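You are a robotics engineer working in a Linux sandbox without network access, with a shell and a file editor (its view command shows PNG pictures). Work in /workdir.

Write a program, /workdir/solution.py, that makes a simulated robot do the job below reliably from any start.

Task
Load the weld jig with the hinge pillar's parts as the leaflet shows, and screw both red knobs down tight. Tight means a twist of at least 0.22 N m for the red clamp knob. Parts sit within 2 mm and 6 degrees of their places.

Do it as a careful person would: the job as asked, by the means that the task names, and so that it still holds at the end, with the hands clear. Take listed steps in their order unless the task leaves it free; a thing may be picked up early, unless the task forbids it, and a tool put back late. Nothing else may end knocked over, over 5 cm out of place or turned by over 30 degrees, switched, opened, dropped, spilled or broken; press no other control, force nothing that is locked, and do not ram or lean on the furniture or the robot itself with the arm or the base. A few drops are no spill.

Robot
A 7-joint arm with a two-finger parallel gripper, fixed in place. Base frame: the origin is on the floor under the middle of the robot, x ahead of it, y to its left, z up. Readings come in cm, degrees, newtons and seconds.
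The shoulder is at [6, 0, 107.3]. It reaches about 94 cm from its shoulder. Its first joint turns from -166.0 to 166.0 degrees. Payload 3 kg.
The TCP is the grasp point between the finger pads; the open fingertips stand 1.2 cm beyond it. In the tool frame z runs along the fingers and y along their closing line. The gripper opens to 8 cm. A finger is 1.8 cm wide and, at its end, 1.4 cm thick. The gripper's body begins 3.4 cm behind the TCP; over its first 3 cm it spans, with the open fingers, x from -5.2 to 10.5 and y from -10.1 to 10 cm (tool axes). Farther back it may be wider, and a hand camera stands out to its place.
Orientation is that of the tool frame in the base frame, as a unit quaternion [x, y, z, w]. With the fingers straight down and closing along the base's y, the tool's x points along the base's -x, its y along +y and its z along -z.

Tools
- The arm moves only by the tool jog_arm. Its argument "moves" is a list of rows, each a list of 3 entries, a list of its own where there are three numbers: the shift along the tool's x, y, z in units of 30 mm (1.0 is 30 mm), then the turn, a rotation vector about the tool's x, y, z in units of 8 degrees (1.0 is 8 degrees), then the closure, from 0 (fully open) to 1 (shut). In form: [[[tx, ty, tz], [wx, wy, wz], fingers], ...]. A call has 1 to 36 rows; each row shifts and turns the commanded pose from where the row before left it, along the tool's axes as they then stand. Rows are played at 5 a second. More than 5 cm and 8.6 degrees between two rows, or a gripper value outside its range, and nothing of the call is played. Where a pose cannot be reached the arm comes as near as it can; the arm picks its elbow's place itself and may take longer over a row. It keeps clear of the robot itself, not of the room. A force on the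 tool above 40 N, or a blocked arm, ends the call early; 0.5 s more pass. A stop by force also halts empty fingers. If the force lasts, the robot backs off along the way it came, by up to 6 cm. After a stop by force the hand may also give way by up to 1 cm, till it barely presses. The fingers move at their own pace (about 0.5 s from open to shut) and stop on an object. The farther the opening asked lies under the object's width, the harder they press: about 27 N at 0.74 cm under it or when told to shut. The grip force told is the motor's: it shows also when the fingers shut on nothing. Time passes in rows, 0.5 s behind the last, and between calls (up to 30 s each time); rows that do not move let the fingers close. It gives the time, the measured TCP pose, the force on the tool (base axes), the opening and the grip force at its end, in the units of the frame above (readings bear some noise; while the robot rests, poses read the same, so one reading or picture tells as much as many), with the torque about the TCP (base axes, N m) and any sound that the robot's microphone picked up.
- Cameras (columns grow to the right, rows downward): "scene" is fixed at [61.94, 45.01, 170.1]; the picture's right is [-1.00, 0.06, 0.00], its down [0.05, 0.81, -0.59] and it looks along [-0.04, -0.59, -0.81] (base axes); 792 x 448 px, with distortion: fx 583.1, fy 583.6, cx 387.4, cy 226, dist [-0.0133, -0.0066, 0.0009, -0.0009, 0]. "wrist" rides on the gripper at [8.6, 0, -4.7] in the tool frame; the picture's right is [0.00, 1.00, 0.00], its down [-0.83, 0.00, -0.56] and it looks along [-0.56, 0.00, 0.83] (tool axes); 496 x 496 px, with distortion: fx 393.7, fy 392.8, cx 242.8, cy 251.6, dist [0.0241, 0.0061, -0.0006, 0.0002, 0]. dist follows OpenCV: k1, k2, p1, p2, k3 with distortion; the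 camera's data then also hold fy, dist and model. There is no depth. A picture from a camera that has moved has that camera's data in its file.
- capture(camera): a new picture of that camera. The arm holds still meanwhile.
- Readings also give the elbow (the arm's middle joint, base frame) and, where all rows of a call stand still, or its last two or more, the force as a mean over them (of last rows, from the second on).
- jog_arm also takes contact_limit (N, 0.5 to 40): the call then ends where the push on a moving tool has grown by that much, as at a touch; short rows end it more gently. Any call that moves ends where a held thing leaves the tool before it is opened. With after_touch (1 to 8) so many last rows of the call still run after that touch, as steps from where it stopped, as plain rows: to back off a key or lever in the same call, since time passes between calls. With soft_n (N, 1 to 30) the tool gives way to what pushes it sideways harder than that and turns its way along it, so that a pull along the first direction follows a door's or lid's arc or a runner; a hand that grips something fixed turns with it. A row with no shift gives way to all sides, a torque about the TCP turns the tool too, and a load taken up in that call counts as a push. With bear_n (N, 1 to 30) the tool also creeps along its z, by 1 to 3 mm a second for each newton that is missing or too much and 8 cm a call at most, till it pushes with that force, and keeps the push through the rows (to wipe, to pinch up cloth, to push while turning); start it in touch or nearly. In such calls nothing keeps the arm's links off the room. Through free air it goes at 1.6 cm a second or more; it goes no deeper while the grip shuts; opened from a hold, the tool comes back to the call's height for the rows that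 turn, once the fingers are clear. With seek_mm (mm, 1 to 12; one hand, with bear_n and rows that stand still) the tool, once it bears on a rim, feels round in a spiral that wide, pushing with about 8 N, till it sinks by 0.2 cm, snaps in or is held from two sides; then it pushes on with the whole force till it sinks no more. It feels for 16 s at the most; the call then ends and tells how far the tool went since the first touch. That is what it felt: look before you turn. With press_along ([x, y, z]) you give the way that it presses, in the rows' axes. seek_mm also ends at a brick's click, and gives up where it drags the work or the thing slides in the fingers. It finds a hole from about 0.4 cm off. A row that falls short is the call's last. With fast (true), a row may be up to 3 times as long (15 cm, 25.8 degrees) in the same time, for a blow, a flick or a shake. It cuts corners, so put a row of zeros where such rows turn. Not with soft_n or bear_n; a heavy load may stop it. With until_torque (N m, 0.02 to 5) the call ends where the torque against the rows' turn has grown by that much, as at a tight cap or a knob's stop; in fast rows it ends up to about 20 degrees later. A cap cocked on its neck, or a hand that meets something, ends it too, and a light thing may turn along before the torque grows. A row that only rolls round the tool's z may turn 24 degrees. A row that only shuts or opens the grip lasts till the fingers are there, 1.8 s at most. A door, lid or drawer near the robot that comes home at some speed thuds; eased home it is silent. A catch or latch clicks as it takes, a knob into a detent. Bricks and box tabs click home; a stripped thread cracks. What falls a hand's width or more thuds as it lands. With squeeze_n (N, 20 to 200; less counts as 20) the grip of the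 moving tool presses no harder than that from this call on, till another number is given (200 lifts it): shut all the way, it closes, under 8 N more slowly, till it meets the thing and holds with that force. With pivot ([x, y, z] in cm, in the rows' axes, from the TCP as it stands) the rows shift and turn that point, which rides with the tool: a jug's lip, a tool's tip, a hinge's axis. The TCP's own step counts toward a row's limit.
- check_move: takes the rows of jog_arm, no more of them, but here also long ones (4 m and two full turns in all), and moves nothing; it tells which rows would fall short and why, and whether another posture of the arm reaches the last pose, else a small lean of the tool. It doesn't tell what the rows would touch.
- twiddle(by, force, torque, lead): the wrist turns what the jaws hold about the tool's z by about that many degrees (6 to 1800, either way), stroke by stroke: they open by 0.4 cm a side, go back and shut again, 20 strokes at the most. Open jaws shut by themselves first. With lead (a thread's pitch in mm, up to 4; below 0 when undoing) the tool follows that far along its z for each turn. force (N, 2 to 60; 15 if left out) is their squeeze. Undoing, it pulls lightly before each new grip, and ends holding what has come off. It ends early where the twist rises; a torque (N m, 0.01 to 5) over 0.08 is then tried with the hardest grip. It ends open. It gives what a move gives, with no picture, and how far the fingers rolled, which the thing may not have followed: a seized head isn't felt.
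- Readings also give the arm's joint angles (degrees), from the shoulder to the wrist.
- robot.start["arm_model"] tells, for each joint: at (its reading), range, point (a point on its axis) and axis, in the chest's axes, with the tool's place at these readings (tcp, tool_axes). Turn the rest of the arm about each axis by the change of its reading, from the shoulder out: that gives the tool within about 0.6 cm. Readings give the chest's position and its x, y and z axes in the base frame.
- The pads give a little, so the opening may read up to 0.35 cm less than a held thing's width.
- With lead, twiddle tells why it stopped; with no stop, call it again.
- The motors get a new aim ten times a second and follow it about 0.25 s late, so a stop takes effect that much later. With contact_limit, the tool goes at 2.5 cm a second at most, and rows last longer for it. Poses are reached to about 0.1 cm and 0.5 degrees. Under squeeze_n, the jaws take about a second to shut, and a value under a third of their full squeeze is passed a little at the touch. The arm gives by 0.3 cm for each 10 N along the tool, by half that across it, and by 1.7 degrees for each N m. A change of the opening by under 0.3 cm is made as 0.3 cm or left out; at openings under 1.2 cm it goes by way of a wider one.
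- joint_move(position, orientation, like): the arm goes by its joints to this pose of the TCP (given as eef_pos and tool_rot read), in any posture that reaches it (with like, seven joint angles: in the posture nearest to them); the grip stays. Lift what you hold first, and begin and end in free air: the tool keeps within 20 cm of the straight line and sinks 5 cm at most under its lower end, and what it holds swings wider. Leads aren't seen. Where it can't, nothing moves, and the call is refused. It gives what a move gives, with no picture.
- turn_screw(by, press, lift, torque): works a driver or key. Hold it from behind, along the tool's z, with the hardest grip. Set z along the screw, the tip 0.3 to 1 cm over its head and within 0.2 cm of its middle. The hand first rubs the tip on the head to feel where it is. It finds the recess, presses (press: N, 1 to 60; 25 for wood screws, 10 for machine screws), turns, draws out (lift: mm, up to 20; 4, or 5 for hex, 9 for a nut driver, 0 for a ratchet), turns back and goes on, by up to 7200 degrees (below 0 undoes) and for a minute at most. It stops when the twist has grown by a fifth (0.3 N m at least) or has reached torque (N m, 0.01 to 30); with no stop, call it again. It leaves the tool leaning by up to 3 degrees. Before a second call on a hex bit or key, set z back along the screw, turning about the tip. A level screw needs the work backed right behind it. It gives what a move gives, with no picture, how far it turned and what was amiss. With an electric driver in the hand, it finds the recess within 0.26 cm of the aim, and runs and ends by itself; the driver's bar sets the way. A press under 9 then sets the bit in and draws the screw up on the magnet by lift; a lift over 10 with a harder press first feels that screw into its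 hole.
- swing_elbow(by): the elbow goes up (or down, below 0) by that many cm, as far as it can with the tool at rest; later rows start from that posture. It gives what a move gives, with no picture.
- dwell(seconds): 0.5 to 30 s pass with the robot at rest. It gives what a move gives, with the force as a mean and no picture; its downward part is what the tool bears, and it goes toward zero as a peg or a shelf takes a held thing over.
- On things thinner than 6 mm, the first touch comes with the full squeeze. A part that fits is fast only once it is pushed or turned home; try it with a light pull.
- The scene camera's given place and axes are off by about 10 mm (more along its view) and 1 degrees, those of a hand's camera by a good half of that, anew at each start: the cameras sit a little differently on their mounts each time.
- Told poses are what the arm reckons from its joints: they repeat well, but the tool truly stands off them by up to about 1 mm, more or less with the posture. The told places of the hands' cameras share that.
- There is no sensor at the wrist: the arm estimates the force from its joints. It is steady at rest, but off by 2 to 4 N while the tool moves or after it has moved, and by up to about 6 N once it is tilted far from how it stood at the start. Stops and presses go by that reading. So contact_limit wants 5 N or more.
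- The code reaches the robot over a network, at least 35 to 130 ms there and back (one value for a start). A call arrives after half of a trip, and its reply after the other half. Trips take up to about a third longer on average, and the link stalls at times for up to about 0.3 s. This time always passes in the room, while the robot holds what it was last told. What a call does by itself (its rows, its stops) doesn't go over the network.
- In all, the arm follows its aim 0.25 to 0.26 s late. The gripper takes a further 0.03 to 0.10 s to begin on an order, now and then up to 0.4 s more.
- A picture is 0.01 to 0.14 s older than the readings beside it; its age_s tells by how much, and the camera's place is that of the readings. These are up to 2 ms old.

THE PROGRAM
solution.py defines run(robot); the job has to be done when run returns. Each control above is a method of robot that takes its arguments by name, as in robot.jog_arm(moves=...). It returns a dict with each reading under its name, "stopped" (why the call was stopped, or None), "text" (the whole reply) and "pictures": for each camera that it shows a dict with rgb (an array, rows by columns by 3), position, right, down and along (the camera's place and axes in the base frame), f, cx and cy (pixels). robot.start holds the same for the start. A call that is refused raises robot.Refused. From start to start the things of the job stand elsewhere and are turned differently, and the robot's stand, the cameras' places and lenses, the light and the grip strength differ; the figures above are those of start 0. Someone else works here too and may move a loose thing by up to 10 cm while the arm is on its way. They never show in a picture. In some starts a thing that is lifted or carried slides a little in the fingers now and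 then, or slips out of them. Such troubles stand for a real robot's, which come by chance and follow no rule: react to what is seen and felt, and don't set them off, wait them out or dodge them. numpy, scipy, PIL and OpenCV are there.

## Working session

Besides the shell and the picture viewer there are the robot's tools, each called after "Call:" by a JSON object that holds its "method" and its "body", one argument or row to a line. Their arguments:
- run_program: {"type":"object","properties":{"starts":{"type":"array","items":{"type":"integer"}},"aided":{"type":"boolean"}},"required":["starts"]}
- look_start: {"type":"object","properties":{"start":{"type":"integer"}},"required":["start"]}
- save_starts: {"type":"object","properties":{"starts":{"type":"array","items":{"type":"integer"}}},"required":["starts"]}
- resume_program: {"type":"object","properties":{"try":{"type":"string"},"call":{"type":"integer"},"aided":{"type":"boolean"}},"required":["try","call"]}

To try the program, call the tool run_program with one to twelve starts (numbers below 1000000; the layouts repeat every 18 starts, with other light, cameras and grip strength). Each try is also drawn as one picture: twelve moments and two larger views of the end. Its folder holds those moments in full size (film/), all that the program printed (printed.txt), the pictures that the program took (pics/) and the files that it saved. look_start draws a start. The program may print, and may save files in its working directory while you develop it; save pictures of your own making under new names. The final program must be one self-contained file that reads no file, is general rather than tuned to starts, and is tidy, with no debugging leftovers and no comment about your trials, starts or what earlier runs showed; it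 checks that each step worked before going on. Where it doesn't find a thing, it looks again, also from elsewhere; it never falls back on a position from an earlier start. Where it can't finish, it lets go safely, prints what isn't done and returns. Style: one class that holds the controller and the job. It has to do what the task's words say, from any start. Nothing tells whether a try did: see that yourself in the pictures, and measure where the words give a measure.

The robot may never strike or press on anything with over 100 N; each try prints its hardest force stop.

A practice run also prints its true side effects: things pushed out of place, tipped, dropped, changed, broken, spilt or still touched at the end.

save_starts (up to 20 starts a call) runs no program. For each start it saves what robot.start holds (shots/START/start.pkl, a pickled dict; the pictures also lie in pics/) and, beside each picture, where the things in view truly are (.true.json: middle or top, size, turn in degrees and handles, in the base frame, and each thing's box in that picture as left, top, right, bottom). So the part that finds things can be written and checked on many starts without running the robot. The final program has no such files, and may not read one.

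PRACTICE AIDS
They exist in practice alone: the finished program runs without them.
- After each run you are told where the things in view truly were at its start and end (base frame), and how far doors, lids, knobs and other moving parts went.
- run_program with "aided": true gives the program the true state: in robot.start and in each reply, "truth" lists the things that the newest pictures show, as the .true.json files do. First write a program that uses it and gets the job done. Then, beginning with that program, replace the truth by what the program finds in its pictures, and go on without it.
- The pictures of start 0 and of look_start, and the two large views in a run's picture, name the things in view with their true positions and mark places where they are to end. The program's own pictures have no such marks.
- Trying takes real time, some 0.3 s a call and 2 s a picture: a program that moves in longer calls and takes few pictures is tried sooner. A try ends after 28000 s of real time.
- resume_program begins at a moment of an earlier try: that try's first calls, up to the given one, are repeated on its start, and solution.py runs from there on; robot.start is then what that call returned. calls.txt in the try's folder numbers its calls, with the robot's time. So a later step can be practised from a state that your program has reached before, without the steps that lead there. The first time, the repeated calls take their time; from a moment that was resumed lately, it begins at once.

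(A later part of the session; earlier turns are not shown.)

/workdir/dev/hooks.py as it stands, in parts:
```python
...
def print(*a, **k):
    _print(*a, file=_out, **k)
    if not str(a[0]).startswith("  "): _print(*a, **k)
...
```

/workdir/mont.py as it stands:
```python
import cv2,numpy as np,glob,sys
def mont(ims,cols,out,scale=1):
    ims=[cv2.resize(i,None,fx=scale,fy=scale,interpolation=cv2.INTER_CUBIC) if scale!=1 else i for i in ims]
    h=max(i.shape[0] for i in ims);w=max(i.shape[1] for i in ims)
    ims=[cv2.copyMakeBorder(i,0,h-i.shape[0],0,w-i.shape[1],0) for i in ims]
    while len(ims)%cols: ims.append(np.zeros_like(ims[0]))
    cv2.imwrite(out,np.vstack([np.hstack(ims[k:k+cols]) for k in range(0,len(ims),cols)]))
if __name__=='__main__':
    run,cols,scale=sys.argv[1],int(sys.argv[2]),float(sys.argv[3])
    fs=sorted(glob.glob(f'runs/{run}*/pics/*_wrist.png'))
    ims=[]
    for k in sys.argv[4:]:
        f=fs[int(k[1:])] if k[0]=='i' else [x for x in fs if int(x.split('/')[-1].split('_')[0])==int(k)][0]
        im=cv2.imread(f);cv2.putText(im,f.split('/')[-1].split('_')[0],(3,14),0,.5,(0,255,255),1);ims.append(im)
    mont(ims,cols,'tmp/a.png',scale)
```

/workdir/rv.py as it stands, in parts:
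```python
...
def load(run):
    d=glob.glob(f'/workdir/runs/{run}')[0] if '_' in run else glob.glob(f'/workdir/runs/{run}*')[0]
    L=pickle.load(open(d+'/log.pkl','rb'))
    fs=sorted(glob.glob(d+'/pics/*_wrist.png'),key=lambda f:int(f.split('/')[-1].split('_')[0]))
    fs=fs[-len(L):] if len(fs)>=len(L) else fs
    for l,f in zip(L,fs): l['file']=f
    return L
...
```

```bash
cd /workdir && cat src/e_plan.py src/f_job.py; cat build.sh dev/hooks.py dev/full.py
```

```text
    # ---------------------------------------------------------------- choosing a grasp

    def grasps(self, kind, grip):
        """Tool poses on a pair of faces, in the part's frame, and what each costs in firmness."""
        axis, middle, length, height, _ = grip
        faces = frame(middle) @ spin(90.0 * (axis == "x"))
        along, upward, pitch, flip = grid(steps(min(length, 3) + 0.5, 0.5 if length > 1 else 0.2),
                                          steps(height + 1.05, 0.15), np.arange(-180, 180, 7.5),
                                          (0, 180) if MODELS[kind].folds == 1 else [0]).T
        tools = frame(np.c_[along, 0 * along, upward]) @ spin(flip) @ frame(turn=(180, 0, 0))
        tools = tools @ frame(turn=np.outer(pitch, (0, 1, 0)))
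        pad = grid(steps(0.8, 0.2), [0], np.arange(-0.5, 1.11, 0.2))
        spots = np.abs(carry(tools, pad))
        touch = np.clip(0.5 + (length - spots[..., 0]) / 0.2, 0, 1) * np.clip(0.5 + (height - spots[..., 2]) / 0.2, 0, 1)
        area = touch.sum(1)
        centres = touch @ pad / np.maximum(area, 1e-6)[:, None]
        tools = faces @ tools
        lever = dot(carry(tools, centres[:, None])[:, 0] - MODELS[kind].body.mean(0), faces[:3, 0])
        cost = 4 * (1 - area / area.max()) ** 2 + 0.8 * norm(centres - (0, 0, 0.3), axis=1) ** 2
        cost += 1.5 * centres[:, 0] ** 2 + (1.5 if kind == "channel" else 0.08) * lever ** 2
        firm = area > 0.35 * area.max()
        return tools[firm], cost[firm]

    @staticmethod
    def tightness(room):
        return np.where(room < 0.1, np.inf, 8 * np.maximum(0, 0.35 - room) ** 2 + 0.8 * np.maximum(0, 0.6 - room) ** 2)

    def stances(self, poses, tools, boxes, cloud, lean=55):
        """The ways to have the tool at each grasp of a part that may lie at any of some poses."""
        stances = poses[:, None] @ tools
        cost = np.full(stances.shape[:2], np.inf)
        usable = (stances[..., 2, 2] < -np.cos(np.radians(lean))) & (self.headroom(stances, boxes) > 0.1)
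        chosen = stances[usable]
        heading, tilt = self.unfold(chosen)[:, 3], norm(self.unfold(chosen)[:, 4:], axis=1)
        cost[usable] = (self.strain(chosen) + tilt / 60 + (tilt / 60) ** 2 + np.abs(heading - 180) / 300
                        + self.tightness(self.headroom(chosen, boxes) + 0.15))
        near = norm(cloud[:, None, :2] - np.unique(poses[:, :2, 3].round(), axis=0), axis=2).min(1) < 30
        return SimpleNamespace(poses=stances, cost=cost, boxes=boxes, cloud=cloud[near], room=np.full(cost.shape, 0.6))

    def cheapest(self, cost, sides):
        """The grasp, and its stance on each side, with the least cost. The room around a stance is
        only measured once it leads; the point that comes nearest is then held against all the others."""
        for _ in range(400):
            totals = [side.cost + self.tightness(side.room) for side in sides]
            total = cost + sum(each.min(0) for each in totals)
            best = total.argmin()
            if not np.isfinite(total[best]):
                break
            choice, settled = [each[:, best].argmin() for each in totals], True
            for side, each, stance in zip(sides, totals, choice):
                apart = self.distances(side.poses[stance, best], side.boxes, side.cloud)
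                if apart.min(initial=np.inf) < side.room[stance, best] - 0.02:
                    live = np.isfinite(each + total)
                    nearest = self.distances(side.poses[live], side.boxes, side.cloud[[apart.argmin()]])[:, 0]
                    side.room[live] = np.minimum(side.room[live], nearest)
                    settled = False
            if settled:
                return total[best], best, choice
        return None

    def plan(self, thing, goals, lean=55, skew=0):
        """Best way to take a thing and to set it down at one of the goal poses, or None. With a skew the
        open fingers come down at that angle to the faces and turn the thing as they close."""
        model, plans = MODELS[thing.kind], []
        turns = spin(np.arange(model.folds) * 360 / model.folds)
        starts, ends = thing.pose @ turns, (goals[:, None] @ turns).reshape(-1, 4, 4)
        cloud = self.obstacles(without=thing)
        for grip in GRIPS[thing.kind]:
            tools, cost = self.grasps(thing.kind, grip)
            askew = tools.copy()
            askew[:, :3, :3] = (spin(skew) @ tools)[:, :3, :3]
            width, spread = grip[4], thing.kind == "channel"
            take, release = (2.6, 3.4) if spread else (max(width + 1.2, 1.5), max(width + 0.7, 1.3))
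            take = min(8, take + abs(skew) / 15)
            sides = [self.stances(starts, askew, self.hand(width, take), cloud),
                     self.stances(raised(ends, 0.1), tools, self.hand(width, release), cloud, lean)]
            across = np.abs(dot(model.surface - grip[1], tools[0, :3, 1]))
            beside = across < width / 2 + 1.2 if spread else across > width / 2 + 0.05
            checks = [(tools, self.hand(take, take if spread else width)[:len(FINGER)], model.surface[beside]),
                      (tools, PALM, model.surface)] + [(askew, self.hand(take), model.surface)] * (skew != 0)
            sides += [SimpleNamespace(poses=poses[None], cost=np.zeros((1, len(tools))), boxes=boxes, cloud=points,
                                      room=np.full((1, len(tools)), 0.6)) for poses, boxes, points in checks]
            found = self.cheapest(cost + 0.7 * thing.failures * self.dice.random(len(cost)), sides)
            if found:
                total, best, choice = found
                plans.append(SimpleNamespace(cost=total + abs(skew) / 15, start=starts[choice[0]], end=ends[choice[1]],
                                             goal=choice[1] // model.folds, tool=askew[best], part=inv(tools[best]),
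                                             width=width, take=take, release=release,
                                             rooms=[side.room[stance, best] for side, stance in zip(sides, choice)]))
        return min(plans, key=lambda plan: plan.cost, default=None)

    def plan_staging(self, thing, spot):
        """Best way to move a thing to a spot on the bench, or None."""
        goals = frame(spot) @ spin(np.arange(0, 360 / MODELS[thing.kind].folds, 30))
        plans = [self.plan(thing, goals)]
        if thing.kind != "channel" and (not plans[0] or plans[0].cost > 3):
            plans += [self.plan(thing, goals, skew=skew) for skew in (-30, -15, 15, 30)]
        return min(filter(None, plans), key=lambda plan: plan.cost, default=None)

    def seat_pose(self, seat):
        return self.jig.pose @ frame(seat[:3], seat[3] * UP)

    # ---------------------------------------------------------------- handling a part

    def check_hold(self):
        """Measures how the held part lies in the fingers; tells whether it is still there."""
        if abs(self.state["finger_gap"] - self.grasp.width) > 0.5:
            return False
        view, thing = self.look(), self.held
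        steady = self.fit([view], thing, thing.pose, [0.03] * 3 + [0.5] * 3, view.tool, reaches=(3, 2))[1]
        pose, share = self.locate(view, thing, thing.pose, (0.3, 0.1, 0.3, 2, 4, 2), view.tool)
        if share < 0.55:
            wider = self.locate(view, thing, thing.pose, (0.8, 0.1, 0.8, 2, 10, 2), view.tool, step=0.22)
            pose, share = wider if wider[1] > share + 0.1 else (pose, share)
        if share > max(steady + 0.1, 0.4):
            thing.pose, self.grasp.part = pose, inv(view.tool) @ pose
        return max(share, steady) > 0.4

    def holding_at(self, pose):
        """The tool's pose that puts the held part at a pose."""
        return pose @ inv(self.grasp.part)

    def let_go(self):
        """Frees the held part and draws the hand back from it."""
        self.set_fingers(self.grasp.release)
        self.held.pose, self.held = self.tool @ self.grasp.part, None
        self.rise(3, 0.6)
        self.glide(raised(self.aim @ frame((0, 0, -2)), 2))

    def set_down(self, pose):
        """Stands the held part on the bench. If it has left the fingers, it counts as missing."""
        thing = self.held
        if self.check_hold() and self.travel(self.holding_at(raised(pose, 6))) and self.check_hold():
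            self.feel(self.holding_at(raised(pose, 0.8)))
            self.feel(self.holding_at(raised(pose, 0.05)), 0.25)
            self.let_go()
            thing.pose, share = self.locate(self.look(), thing, pose, (0.5, 0.5, 0, 0, 0, 8))
            if share > 0.45:
                return
        else:
            self.give_up_hold()
        self.forget(thing)

    def give_up_hold(self):
        """Opens the fingers on a part that is not seen in them; what they may still hold is lowered first."""
        if self.state["finger_gap"] > 0.08 and abs(self.state["finger_gap"] - self.opening) > 0.08:
            self.feel(raised(self.aim, self.bench + 1.6 - self.aim[2, 3]))
        self.let_go()

    def pick(self, thing, plan):
        """Looks at a part from close by, grips it as planned and lifts it."""
        self.set_fingers(plan.take)
        if not self.travel(raised(plan.start @ plan.tool @ frame((0, 0, -4)), 4)):
            return False
        pose, share = self.locate(self.look(), thing, plan.start, (0.5, 0.5, 0, 0, 0, 4))
        if share < 0.45:
            self.forget(thing)
            return False
        thing.pose = plan.start = pose
        grip = pose @ plan.tool
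        self.glide(raised(grip, 4))
        if self.feel(raised(grip, 0.8)):
            self.feel(grip, 0.25)
        if not self.near(self.tool, grip, 0.35, 3):
            self.rise(5)
            return False
        self.set_fingers(5.6 if thing.kind == "channel" else 0)
        self.held, self.grasp = thing, plan
        miss = (inv(self.tool) @ grip)[:3, 3]
        plan.part = frame(miss * (1, 0, 1)) @ plan.part
        self.rise(3, 0.6)
        if self.check_hold():
            return True
        self.give_up_hold()
        self.forget(thing)
        return False

    def stage(self, thing):
        """Moves a part that can't go straight to its seat to a spot where it is easier to take."""
        spot = self.free_spot(MODELS[thing.kind].radius)
        plan = self.plan_staging(thing, spot) if spot is not None else None
        if plan and self.pick(thing, plan):
            self.set_down(plan.end)

    def is_seated(self, kind, pose, seat, slack=1.0):
        offset = inv(seat) @ pose
        turn = turn_of(offset) * (1, 1, MODELS[kind].folds <= 2)
        return norm(offset[:2, 3]) < 0.25 * slack and abs(offset[2, 3]) < 0.28 * slack and norm(turn) < 4 * slack

    def has_room(self, tool):
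        """Whether the hand can stand at a pose and open there."""
        boxes = self.hand(self.grasp.width, self.grasp.release)
        return np.isfinite(self.strain(tool)) and self.distance(tool, boxes, self.obstacles()) > -0.05

    def lower(self, pose):
        """Lowers the held part from the tips of its pins to a pose; tells whether it went down."""
        kind = self.held.kind
        if self.feel(self.holding_at(raised(pose, ENTRY[kind] - 0.9)), 0.2):
            self.feel(self.holding_at(raised(pose, 0.1)), 0.35)
        return self.check_hold() and self.is_seated(kind, self.held.pose, raised(self.grasp.end, 0.1), 1.4)

    def start_thread(self, pose):
        """Sets the held knob on its stud and turns it a little; a light pull tells whether it took."""
        self.feel(self.holding_at(raised(pose, 0.2)), 0.15)
        height = (self.tool @ self.grasp.part)[2, 3] - pose[2, 3] - 0.08
        turned = self.holding_at(raised(pose, height) @ spin(np.arange(0, -61, -6)))
        return not self.follow(turned) and not self.feel(raised(self.aim, 0.8), 0.1)

    def insert(self):
        """Carries the held part over its seat and brings it onto the pins, trying again if it catches."""
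        kind, end = self.held.kind, self.grasp.end
        hover = raised(end, max(ENTRY[kind] + 1, self.bench + 6.2 - end[2, 3]))
        if not self.travel(self.holding_at(hover)):
            return False
        for shift in [(0, 0, 0), (0, 0, 0), *circle(0, 0, 0.17, 0, 4)]:
            if not self.check_hold() or not self.has_room(self.holding_at(raised(end, 0.1))):
                return False
            pose = frame(shift) @ end
            self.glide(self.holding_at(frame(shift) @ hover), 1.0)
            if self.feel(self.holding_at(raised(pose, ENTRY[kind] + 0.35))):
                if self.start_thread(pose) if kind == "knob" else self.lower(pose):
                    return True
            self.rise(self.holding_at(hover)[2, 3] - self.aim[2, 3], 0.5)
        return False

    def tighten(self, seat):
        """Screws down the knob that has taken on its stud; tells whether the twist rose as asked."""
        self.set_fingers(5.2)
        self.held = None
        centred = self.fold(np.array([*raised(seat, 2.7)[:3, 3], 180, 0, 0]))
        self.glide(centred, 1.5)
        roll = self.state["joint angles"][6]
        for torque in KNOB_TORQUES:
            self.state = self.robot.twiddle(by=1800, lead=1.25, torque=torque)
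            if self.state["stopped"]:
                break
        tight = "twist" in (self.state["stopped"] or "")
        self.aim = self.tool
        rolled = self.state["joint angles"][6] - roll
        rolled += (turn_of(inv(centred) @ self.aim)[2] - rolled + 180) % 360 - 180
        self.follow(self.aim @ spin(np.linspace(0, -rolled, int(abs(rolled) / 7) + 2)))
        self.rise(5)
        return tight

    def inspect(self, thing, seat):
        """Looks whether a part sits on its seat, from elsewhere too if need be, and notes where it is."""
        found = []
        for headings in (None, (120, 150), (210, 240)):
            view = self.look_at(seat[:3, 3], 18, slants=(15, 30), headings=headings) if headings else self.look()
            if view:
                pose, share = self.locate(view, thing, seat, (0.2, 0.2, 0.2, 2, 2, 3))
                if share > 0.45 and self.is_seated(thing.kind, pose, seat):
                    thing.pose = seat
                    return True
                found.append(self.locate(view, thing, seat, (0.3, 0.3, 0.6, 5, 5, 5)))
        thing.pose, share = max(found, key=lambda fit: fit[1])
        if share < 0.5:
            self.forget(thing)
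        return False

    # ---------------------------------------------------------------- the job

    def open_seats(self, kind):
        return [seat for seat in SEATS[kind] if not any(thing.kind == kind and thing.seat == seat for thing in self.things)]

    def fit_part(self, thing, seats):
        """One attempt to bring a part to one of the open seats, or at least nearer to that."""
        plan = self.plan(thing, np.array([self.seat_pose(seat) for seat in seats]), 10 if thing.kind == "knob" else 55)
        if not plan or plan.cost > 7 + 2 * thing.failures:
            self.stage(thing)
        elif self.pick(thing, plan):
            if not self.insert():
                self.set_down(plan.start)
                return
            if thing.kind == "knob":
                thing.pose = plan.end
                done = self.tighten(plan.end)
            else:
                self.let_go()
                done = True
            if self.inspect(thing, plan.end) and done:
                thing.seat = seats[plan.goal]

    def load(self, kind):
        """Fills all seats of a kind; tells whether that worked."""
        for _ in range(2 * len(SEATS[kind]) + 7):
            if not self.open_seats(kind):
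                break
            if self.lost is not None or not self.loose(kind):
                self.search(kind)
            if not self.loose(kind):
                break
            thing = max(self.loose(kind), key=lambda thing: thing.share - 0.1 * thing.failures)
            self.fit_part(thing, self.open_seats(kind))
            thing.failures += 1
        return not self.open_seats(kind)

    def work(self):
        """Does the job; returns what could not be done, or None."""
        if not self.find_jig():
            return "the jig was not found"
        self.find_leaflet()
        if not self.calibrate():
            return "the jig could not be measured"
        self.survey([self.on_jig(x, 2) for x in (-46, -23, 0, 23, 46)])
        for kind in SEATS:
            self.search(kind)
        for step, kind in enumerate(SEATS):
            if not self.load(kind):
                return "not fitted: " + ", ".join(list(SEATS)[step:])
        return None

    def run(self):
        try:
            undone = self.work()
        except self.robot.Refused as refusal:
            undone = f"the robot refused a move ({refusal})"
        self.aim = self.tool
        if self.held:
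            self.give_up_hold()
        self.rise(max(0, self.bench + 22 - self.aim[2, 3]), 2)
        print(f"Not done: {undone}." if undone else "The jig is loaded and both knobs are tight.")


def run(robot):
    JigLoader(robot).run()
#!/bin/bash
# build.sh [devfile]: core.py = the program; solution.py = core (+ practice hooks)
cd /workdir; cat src/[a-z]_*.py > core.py
if [ -n "$1" ]; then cat core.py dev/hooks.py "$1" > solution.py; else cp core.py solution.py; fi
python3 -m py_compile solution.py


# ======== practice hooks ========
import pickle, time
np.set_printoptions(precision=3, suppress=True, linewidth=200)
LOG = []
_out = open("verbose.txt", "w", buffering=1)
_print = print
def print(*a, **k):
    _print(*a, file=_out, **k)
    if not str(a[0]).startswith("  "): _print(*a, **k)
_look = JigLoader.look
class _Spy:
    def __init__(s, robot): s.r = robot; s.start = robot.start; s.Refused = robot.Refused; s.n = 0; s.truth = robot.start.get('truth'); s.verbose = True
    def __getattr__(s, name):
        def call(**kw):
            out = getattr(s.r, name)(**kw); s.n += 1
            if name == 'capture':
                s.pic = out['pictures']['wrist']; s.truth = out.get('truth')
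            elif s.verbose:
                extra = [x for x in out['text'].split('\n') if x.split(':')[0] not in ('time_s','eef_pos','tool_rot','force','moment','finger_gap','finger_force','joint angles','elbow','chest position','chest axes') and not x.startswith(('joints allow', 'mean force', 'stopped'))]
                k = {a: (len(b) if a == 'moves' else b) for a, b in kw.items()}
                if 'eef_pos' in out:
                    if out['stopped'] and not any(w in out['stopped'] for w in ('changed by as much', 'twist at the wrist')): print(f"STOP #{s.n}", out['stopped'][:150])
                    print(f"  #{s.n} {name} {k} t{out['time_s']} p{out['eef_pos']} F{out['force']} gap {out['finger_gap']} {out['finger_force']} q{[round(x) for x in out['joint angles']]}", (out['stopped'] or '')[:70], extra or '')
                else: print(f"  #{s.n} {name} {k}", out['text'])
            return out
        return call
def look(self):
    import sys
    v = _look(self)
    f = sys._getframe(1); names = []
    while f and len(names) < 3: names.append(f.f_code.co_name); f = f.f_back
    pic = {k: x for k, x in self.robot.pic.items() if k != 'rgb'}
    v.n = self.robot.n
    LOG.append(dict(n=self.robot.n, tag=names, pic=pic, state={k: x for k, x in self.state.items() if k not in ('pictures', 'truth', 'text')}, truth=self.robot.truth, mount=self.mount.copy(), bench=self.bench, camera=self.camera,
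                    things=[dict(kind=t.kind, pose=t.pose.copy(), seat=t.seat is not None, held=t is self.held) for t in self.things], part=None if not self.held else self.grasp.part.copy()))
    print(f'  #{self.robot.n} look', names[:2])
    pickle.dump(LOG, open('log.pkl', 'wb'))
    return v
JigLoader.look = look
def six(T): return np.r_[T[:3, 3], turn_of(T)]
def _wrap(name, show):
    f = getattr(JigLoader, name)
    def g(self, *a, **k):
        t = time.process_time(); r = f(self, *a, **k)
        print(show(self, r, *a, **k), f'[{time.process_time() - t:.1f}s]')
        return r
    setattr(JigLoader, name, g)
def _truth(j, kind, pose):
    names = {'long pillar channel':'channel','black hinge plate':'hinge plate','brown bulkhead':'bulkhead','crush tube':'tube','yellow clamp bridge':'bridge','round weld nut':'nut','short closing plate':'closing plate','black saddle bracket':'saddle','red clamp knob':'knob'}
    t = j.robot.truth or []
    if isinstance(t, dict): t = t.get('things') or []
    c = carry(pose, MODELS[kind].middle[None])[0]
    t = [x for x in t if names.get(x['name']) == kind]
    if not t: return ''
    x = min(t, key=lambda x: norm(np.array(x['centre']) - c))
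    return f"truth-est {np.round(np.array(x['centre']) - c, 2)} yaw {(x['yaw'] - bearing(pose[:3, 0]) + 90) % 180 - 90:.1f} tilt {x.get('tilt')}"
def _loc(j, r, view, thing, pose, spread, basis=None, **k):
    b = frame(pose[:3, 3]) if basis is None else basis
    d = inv(b) @ r[0] @ inv(pose) @ b; d[:3, 3] = (r[0] - pose)[:3, 3] @ b[:3, :3]
    LOG[-1].setdefault('fits', []).append(dict(kind=thing.kind, pose=r[0], share=r[1], prior=pose)); pickle.dump(LOG, open('log.pkl', 'wb'))
    return f"  locate {thing.kind} share {r[1]:.2f} moved {six(d).round(2)} jig-frame {six(inv(j.jig.pose) @ r[0]).round(2) if j.jig else ''} {_truth(j, thing.kind, r[0])}"
_wrap('locate', _loc)
_wrap('plan', lambda j, p, th, *a, **k: f"  plan {th.kind} r {norm((th.pose[:3,3]-j.shoulder)[:2]):.1f} " + (f"cost {p.cost:.2f} tcp {inv(p.part)[:3,3].round(2)} pick {j.unfold(p.start@p.tool)[3:].round()} put {j.unfold(p.end@inv(p.part))[3:].round()} {np.round(p.rooms,2)}" if p else 'NONE'))
_wrap('feel', lambda j, r, goal, *a, **k: f"  felt {r} {six(inv(goal) @ j.tool).round(2)}")
_wrap('calibrate', lambda j, r: f"  calibrated {r} jig {six(j.jig.pose)} mount {six(j.mount)} bias {j.bias} cam {j.camera[:3,3]}")
_wrap('survey', lambda j, r, *a, **k: f"  survey {[(t.kind, round(t.share, 2)) for t in j.things if t.seat is None and t.kind in SEATS]}")
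_wrap('pick', lambda j, r, th, *a: f"{'  ' if r else ''}pick {th.kind} {r} #{j.robot.n}")
_wrap('insert', lambda j, r, *a: f"{'  ' if r else ''}insert {r} #{j.robot.n}")
for _n in ('lower', 'start_thread', 'check_hold', 'has_room', 'tighten', 'travel'):
    _wrap(_n, lambda j, r, *a, _n=_n: f"{'  ' if r else ''}{_n} {r} #{j.robot.n} {j.held.kind if j.held else ''}")
_wrap('inspect', lambda j, r, th, *a: f"{'  ' if r else ''}inspect {th.kind} {r} #{j.robot.n}")
_wrap('stage', lambda j, r, th: f"stage {th.kind} #{j.robot.n}")
_wrap('forget', lambda j, r, th: f"forget {th.kind} #{j.robot.n} at {th.pose[:3,3].round(1)}")
def run(robot):
    j = JigLoader(_Spy(robot)); j.run()
    print('end', j.robot.n, 'calls', len(LOG), 'pics', round(time.process_time()), 's cpu')
```

```bash
cd /workdir && cat rv.py t_zoom.py t_plan.py lg.sh; ls runs | tail -20; ls runs/015_start0 runs/015_start0/pics | head -30
```

```text
"""offline replay helpers"""
import pickle,cv2,numpy as np,glob,sys,json,importlib
import core
from core import *
from mont import mont
np.set_printoptions(precision=3, suppress=True, linewidth=200)
def six(T): return np.r_[T[:3, 3], turn_of(T)]
class R: pass
def load(run):
    d=glob.glob(f'/workdir/runs/{run}')[0] if '_' in run else glob.glob(f'/workdir/runs/{run}*')[0]
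    L=pickle.load(open(d+'/log.pkl','rb'))
    fs=sorted(glob.glob(d+'/pics/*_wrist.png'),key=lambda f:int(f.split('/')[-1].split('_')[0]))
    fs=fs[-len(L):] if len(fs)>=len(L) else fs
    for l,f in zip(L,fs): l['file']=f
    return L
def job(l):
    r=R();r.start=pickle.load(open('/workdir/shots/13/start.pkl','rb'))
    j=JigLoader(r);j.camera=l['camera'];j.mount=l['mount'].copy();j.bench=l['bench'];j.state=l['state']
    j.things=[SimpleNamespace(kind=t['kind'],pose=t['pose'].copy(),seat=t['pose'] if t['seat'] else None,held=t['held']) for t in l['things']]
    j.jig=j.things[0] if j.things else None
    return j
def view(j,l):
    pic=dict(l['pic'],rgb=cv2.imread(l['file'])[...,::-1].copy());j.state=l['state']
    j.robot.capture=lambda camera:{'pictures':{'wrist':pic}}
    v=j.look();v.n=l['n'];return v
def draw(j,v,things,scale=1,gamma=.8,label=None):
    im=np.clip(v.image[...,::-1],0,255);im=(255*(im/255.)**gamma).astype('u1');im=cv2.resize(im,None,fx=scale,fy=scale,interpolation=cv2.INTER_CUBIC)
    for t in things:
        P,_=j.outline(v,t,t.pose)
        for q in (j.project(v,P,t.pose)+.5)*scale-.5: cv2.circle(im,(int(q[0]*16),int(q[1]*16)),12,(255,0,255),-1,cv2.LINE_AA,4)
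    cv2.putText(im,label or str(v.n),(3,14),0,.5,(0,255,255),1)
    return im
NAMES={'long pillar channel':'channel','black hinge plate':'hinge plate','brown bulkhead':'bulkhead','crush tube':'tube','yellow clamp bridge':'bridge','round weld nut':'nut','short closing plate':'closing plate','black saddle bracket':'saddle','red clamp knob':'knob'}
def truths(l,bench):
    t=l['truth'] or []
    if isinstance(t,dict): t=t.get('things') or sum([x if isinstance(x,list) else x.get('things',[]) for x in t.values()],[])
    out=[]
    for x in t:
        if x['name'] in NAMES:
            k=NAMES[x['name']];p=frame(x['centre'],x['yaw']*UP)@frame(-MODELS[k].middle*[1,1,0]);p[2,3]=x['foot_top_z'][0]-74+bench
            out.append(SimpleNamespace(kind=k,pose=p,seat=None,raw=x))
    return out
if __name__=='__main__':
    # rv.py RUN cols scale [call numbers]  (overlay of the believed things)
    L=load(sys.argv[1]);ns=[int(a) for a in sys.argv[4:]];ims=[]
    for i,l in enumerate(L):
        if ns and l['n'] not in ns: continue
        j=job(l);v=view(j,l);ims.append(draw(j,v,j.things,float(sys.argv[3]),label=f"{l['n']} {l['tag'][0]}"))
    mont(ims,int(sys.argv[2]),'/workdir/tmp/a.png')
from rv import *
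# t_zoom.py RUN cols half scale calls...: crops about the last fit of each picture, plain and overlaid
L={l['n']:l for l in load(sys.argv[1])};ims=[];h=int(sys.argv[3]);sc=float(sys.argv[4])
for n in sys.argv[5:]:
    l=L[int(n)];j=job(l);v=view(j,l);f=l['fits'][-1]
    th=min([t for t in j.things if t.kind==f['kind']],key=lambda t:norm(t.pose[:3,3]-f['pose'][:3,3]));th.pose=f['pose']
    im=draw(j,v,[th],sc,.55);c=j.project(v,MODELS[th.kind].middle[None],th.pose)[0]
    c=np.clip(c,h,496-h);a=((c-h)*sc).astype(int);w=int(2*h*sc)
    im=im[a[1]:a[1]+w,a[0]:a[0]+w].copy();cv2.putText(im,n,(3,14),0,.5,(0,255,255),1);ims.append(im)
mont(ims,int(sys.argv[2]),'tmp/a.png')
from rv import *
import time
for s in sys.argv[1:]:
    L=load(s)
    j=job(L[-1]);j.things=j.things[:1];V=[view(j,l) for l in L[-12:]]
    around = j.project(V[1], grid(steps(16, 0.5), (-8.5, -8, 8, 8.5), [0]), j.jig.pose)
    j.tint = [np.median(j.sample(layer, around)) for layer in (V[1].red, V[1].blue)]
    j.look_at=lambda *a,**k:V[0]
    t=time.time();j.find_leaflet();j.detect_all(V[-5:]);print(s,len(j.things),time.time()-t)
    for kind,seats in SEATS.items():
        seats=list(seats)
        for th in j.loose(kind):
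            t=time.time();p=j.plan(th,np.array([j.seat_pose(x) for x in seats]))
            r=norm((th.pose[:3,3]-j.shoulder)[:2]).round(1)
            if p:
                G=inv(p.part);print(kind,r,'cost',p.cost.round(2),'tcp',G[:3,3].round(2),'pick',j.unfold(p.start@G)[3:].round(),'put',j.unfold(p.end@G)[3:].round(),np.round(p.rooms,2),round(time.time()-t,1))
            else: print(kind,r,'NONE',round(time.time()-t,1))
            th.seat=seats.pop(p.goal if p else 0);th.pose=j.seat_pose(th.seat)
#!/bin/bash
# lg.sh RUN from to : compact log between call numbers
awk -v a=$2 -v b=$3 '{ if (match($0,/^  #[0-9]+/)) n=substr($0,4,RLENGTH-3)+0; if (n>=a && n<=b) print }' runs/$1/verbose.txt | sed "s/{'moves': \([0-9]*\), 'contact_limit': 7}/f\1/; s/{'moves': \([0-9]*\)}/m\1/; s/ jog_arm//; s/ q\[[^]]*\]//; s/stopped in row/ROW/; s/the force on the tool changed.*/touch/; s/ \[[0-9.]*s\]$//; s/  */ /g; s/ t[0-9.]* p/ /; s/jig-frame/J/; s/truth-est/te/; s/locate //; s/ share//" | cut -c1-${4:-210}
002_start1
003_start0
004_start0
006_start13
007_start13
008_start13
009_start0
009_start10
009_start3
010_start13
011_start13
012_start13
013_start13
014_start13
015_start0
015_start10
015_start14
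015_start3
015_start5
015_start7
runs/015_start0:
calls.txt
film
film.png
log.pkl
pics
printed.txt
solution.py
verbose.txt

runs/015_start0/pics:
000_scene.json
000_scene.png
000_wrist.json
000_wrist.png
002_wrist.json
002_wrist.png
005_wrist.json
005_wrist.png
007_wrist.json
007_wrist.png
010_wrist.json
010_wrist.png
012_wrist.json
012_wrist.png
015_wrist.json
015_wrist.png
017_wrist.json
017_wrist.png
020_wrist.json
```

View /workdir/start0/pics/000_scene.png

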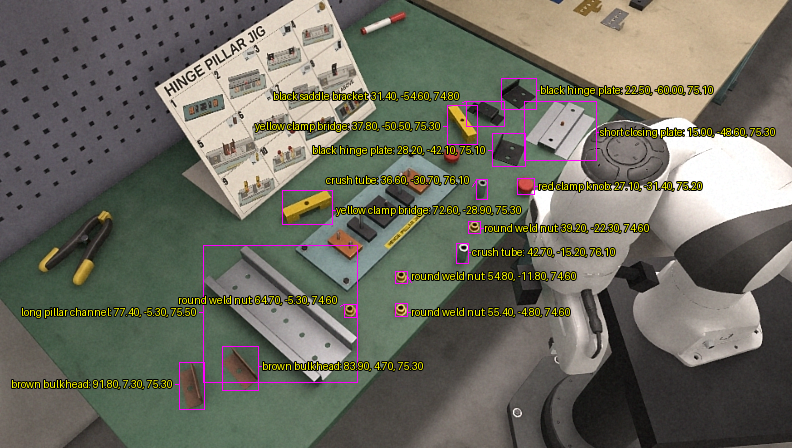

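```bash
cd /workdir && python3 - <<'E'
import json,glob,collections,pickle,numpy as np
from rv import *
S=collections.defaultdict(list)
for f in glob.glob('shots/*/pics/*.true.json')+glob.glob('shots/*/*.true.json'):
    t=json.load(open(f))
    if isinstance(t,dict): t=t.get('things',[])
    for x in t: S[x['name']].append(x)
for k,v in S.items(): print(k,len(v),v[0].get('size'),v[0].get('foot_top_z'))
sh=collections.defaultdict(list)
for r in glob.glob('runs/015_*'):
    for l in pickle.load(open(r+'/log.pkl','rb')):
        if l['tag'][0] in('pick','inspect') and l.get('fits'): sh[(l['tag'][0],l['fits'][0]['kind'])].append(round(l['fits'][0]['share'],2))
for k in sorted(sh): print(k,sorted(sh[k]))
E
tail -30 runs/015_start7/printed.txt | cut -c1-400
```

```text
long pillar channel 48 [29.0, 10.4, 3.0] [74.0, 77.0]
black hinge plate 96 [5.7, 6.2, 2.2] [74.0, 76.2]
crush tube 96 [1.8, 1.8, 4.2] [74.0, 78.2]
yellow clamp bridge 96 [2.2, 10.0, 2.6] [74.0, 76.6]
brown bulkhead 94 [2.7, 6.8, 2.6] [74.0, 76.6]
round weld nut 192 [2.2, 2.2, 1.3] [74.0, 75.3]
short closing plate 48 [15.6, 10.4, 2.6] [74.0, 76.6]
black saddle bracket 48 [3.4, 8.4, 1.6] [74.0, 75.6]
red clamp knob 50 [3.4, 3.4, 2.4] [74.0, 76.4]
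('inspect', 'bridge') [0.87, 0.88, 0.89, 0.9]
('inspect', 'bulkhead') [0.75, 0.79, 0.79, 0.79, 0.82, 0.84, 0.86]
('inspect', 'channel') [0.84, 0.88, 0.89, 0.89, 0.91, 0.92]
('inspect', 'closing plate') [0.78, 0.81]
('inspect', 'hinge plate') [0.79, 0.8, 0.81, 0.82, 0.82, 0.82, 0.83, 0.83, 0.84, 0.87, 0.87]
('inspect', 'knob') [0.69, 0.73, 0.74, 0.79]
('inspect', 'nut') [0.77, 0.79, 0.79, 0.8, 0.8, 0.8, 0.8, 0.82, 0.82, 0.82, 0.83, 0.83, 0.83, 0.83, 0.84, 0.84, 0.85, 0.86]
('inspect', 'saddle') [0.77, 0.83]
('inspect', 'tube') [0.7, 0.72, 0.73, 0.74, 0.79]
('pick', 'bridge') [0.89, 0.9, 0.9, 0.92]
('pick', 'bulkhead') [0.56, 0.56, 0.56, 0.58, 0.58, 0.6, 0.61, 0.79, 0.79, 0.8, 0.82, 0.82, 0.83, 0.83, 0.83, 0.84, 0.85, 0.85, 0.85, 0.88]
('pick', 'channel') [0.79, 0.83, 0.86, 0.87, 0.88, 0.9]
('pick', 'closing plate') [0.79, 0.79]
('pick', 'hinge plate') [0.1, 0.58, 0.58, 0.59, 0.6, 0.61, 0.69, 0.7, 0.74, 0.74, 0.75, 0.75, 0.76, 0.76, 0.77, 0.77, 0.77, 0.77, 0.78, 0.78, 0.78, 0.78, 0.78, 0.79, 0.79, 0.79, 0.8, 0.8, 0.8]
('pick', 'knob') [0.72, 0.73, 0.79, 0.8, 0.81]
('pick', 'nut') [0.32, 0.32, 0.33, 0.34, 0.34, 0.34, 0.36, 0.37, 0.37, 0.38, 0.38, 0.65, 0.7, 0.75, 0.75, 0.75, 0.76, 0.76, 0.77, 0.77, 0.77, 0.78, 0.78, 0.78, 0.79, 0.79, 0.8, 0.8, 0.8, 0.81, 0.81, 0.81, 0.86]
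('pick', 'saddle') [0.66, 0.74]
('pick', 'tube') [0.6, 0.61, 0.65, 0.67, 0.67, 0.72]
stage bulkhead #191 [9.0s]
The jig is loaded and both knobs are tight.
end 400 calls 103 pics 59 s cpu
```

```bash
cd /workdir && python3 - <<'E'
import cv2,glob,numpy as np
from mont import mont
ims=[]
for s in range(18):
    f=sorted(glob.glob(f'shots/{s}/pics/*scene.png')+glob.glob(f'shots/{s}/*scene.png'))[0]
    im=cv2.imread(f);im=cv2.resize(im,None,fx=.62,fy=.62,interpolation=cv2.INTER_AREA);cv2.putText(im,str(s),(3,18),0,.7,(0,255,255),2);ims.append(im)
mont(ims,4,'tmp/a.png')
E
```

```text
(no output)
```

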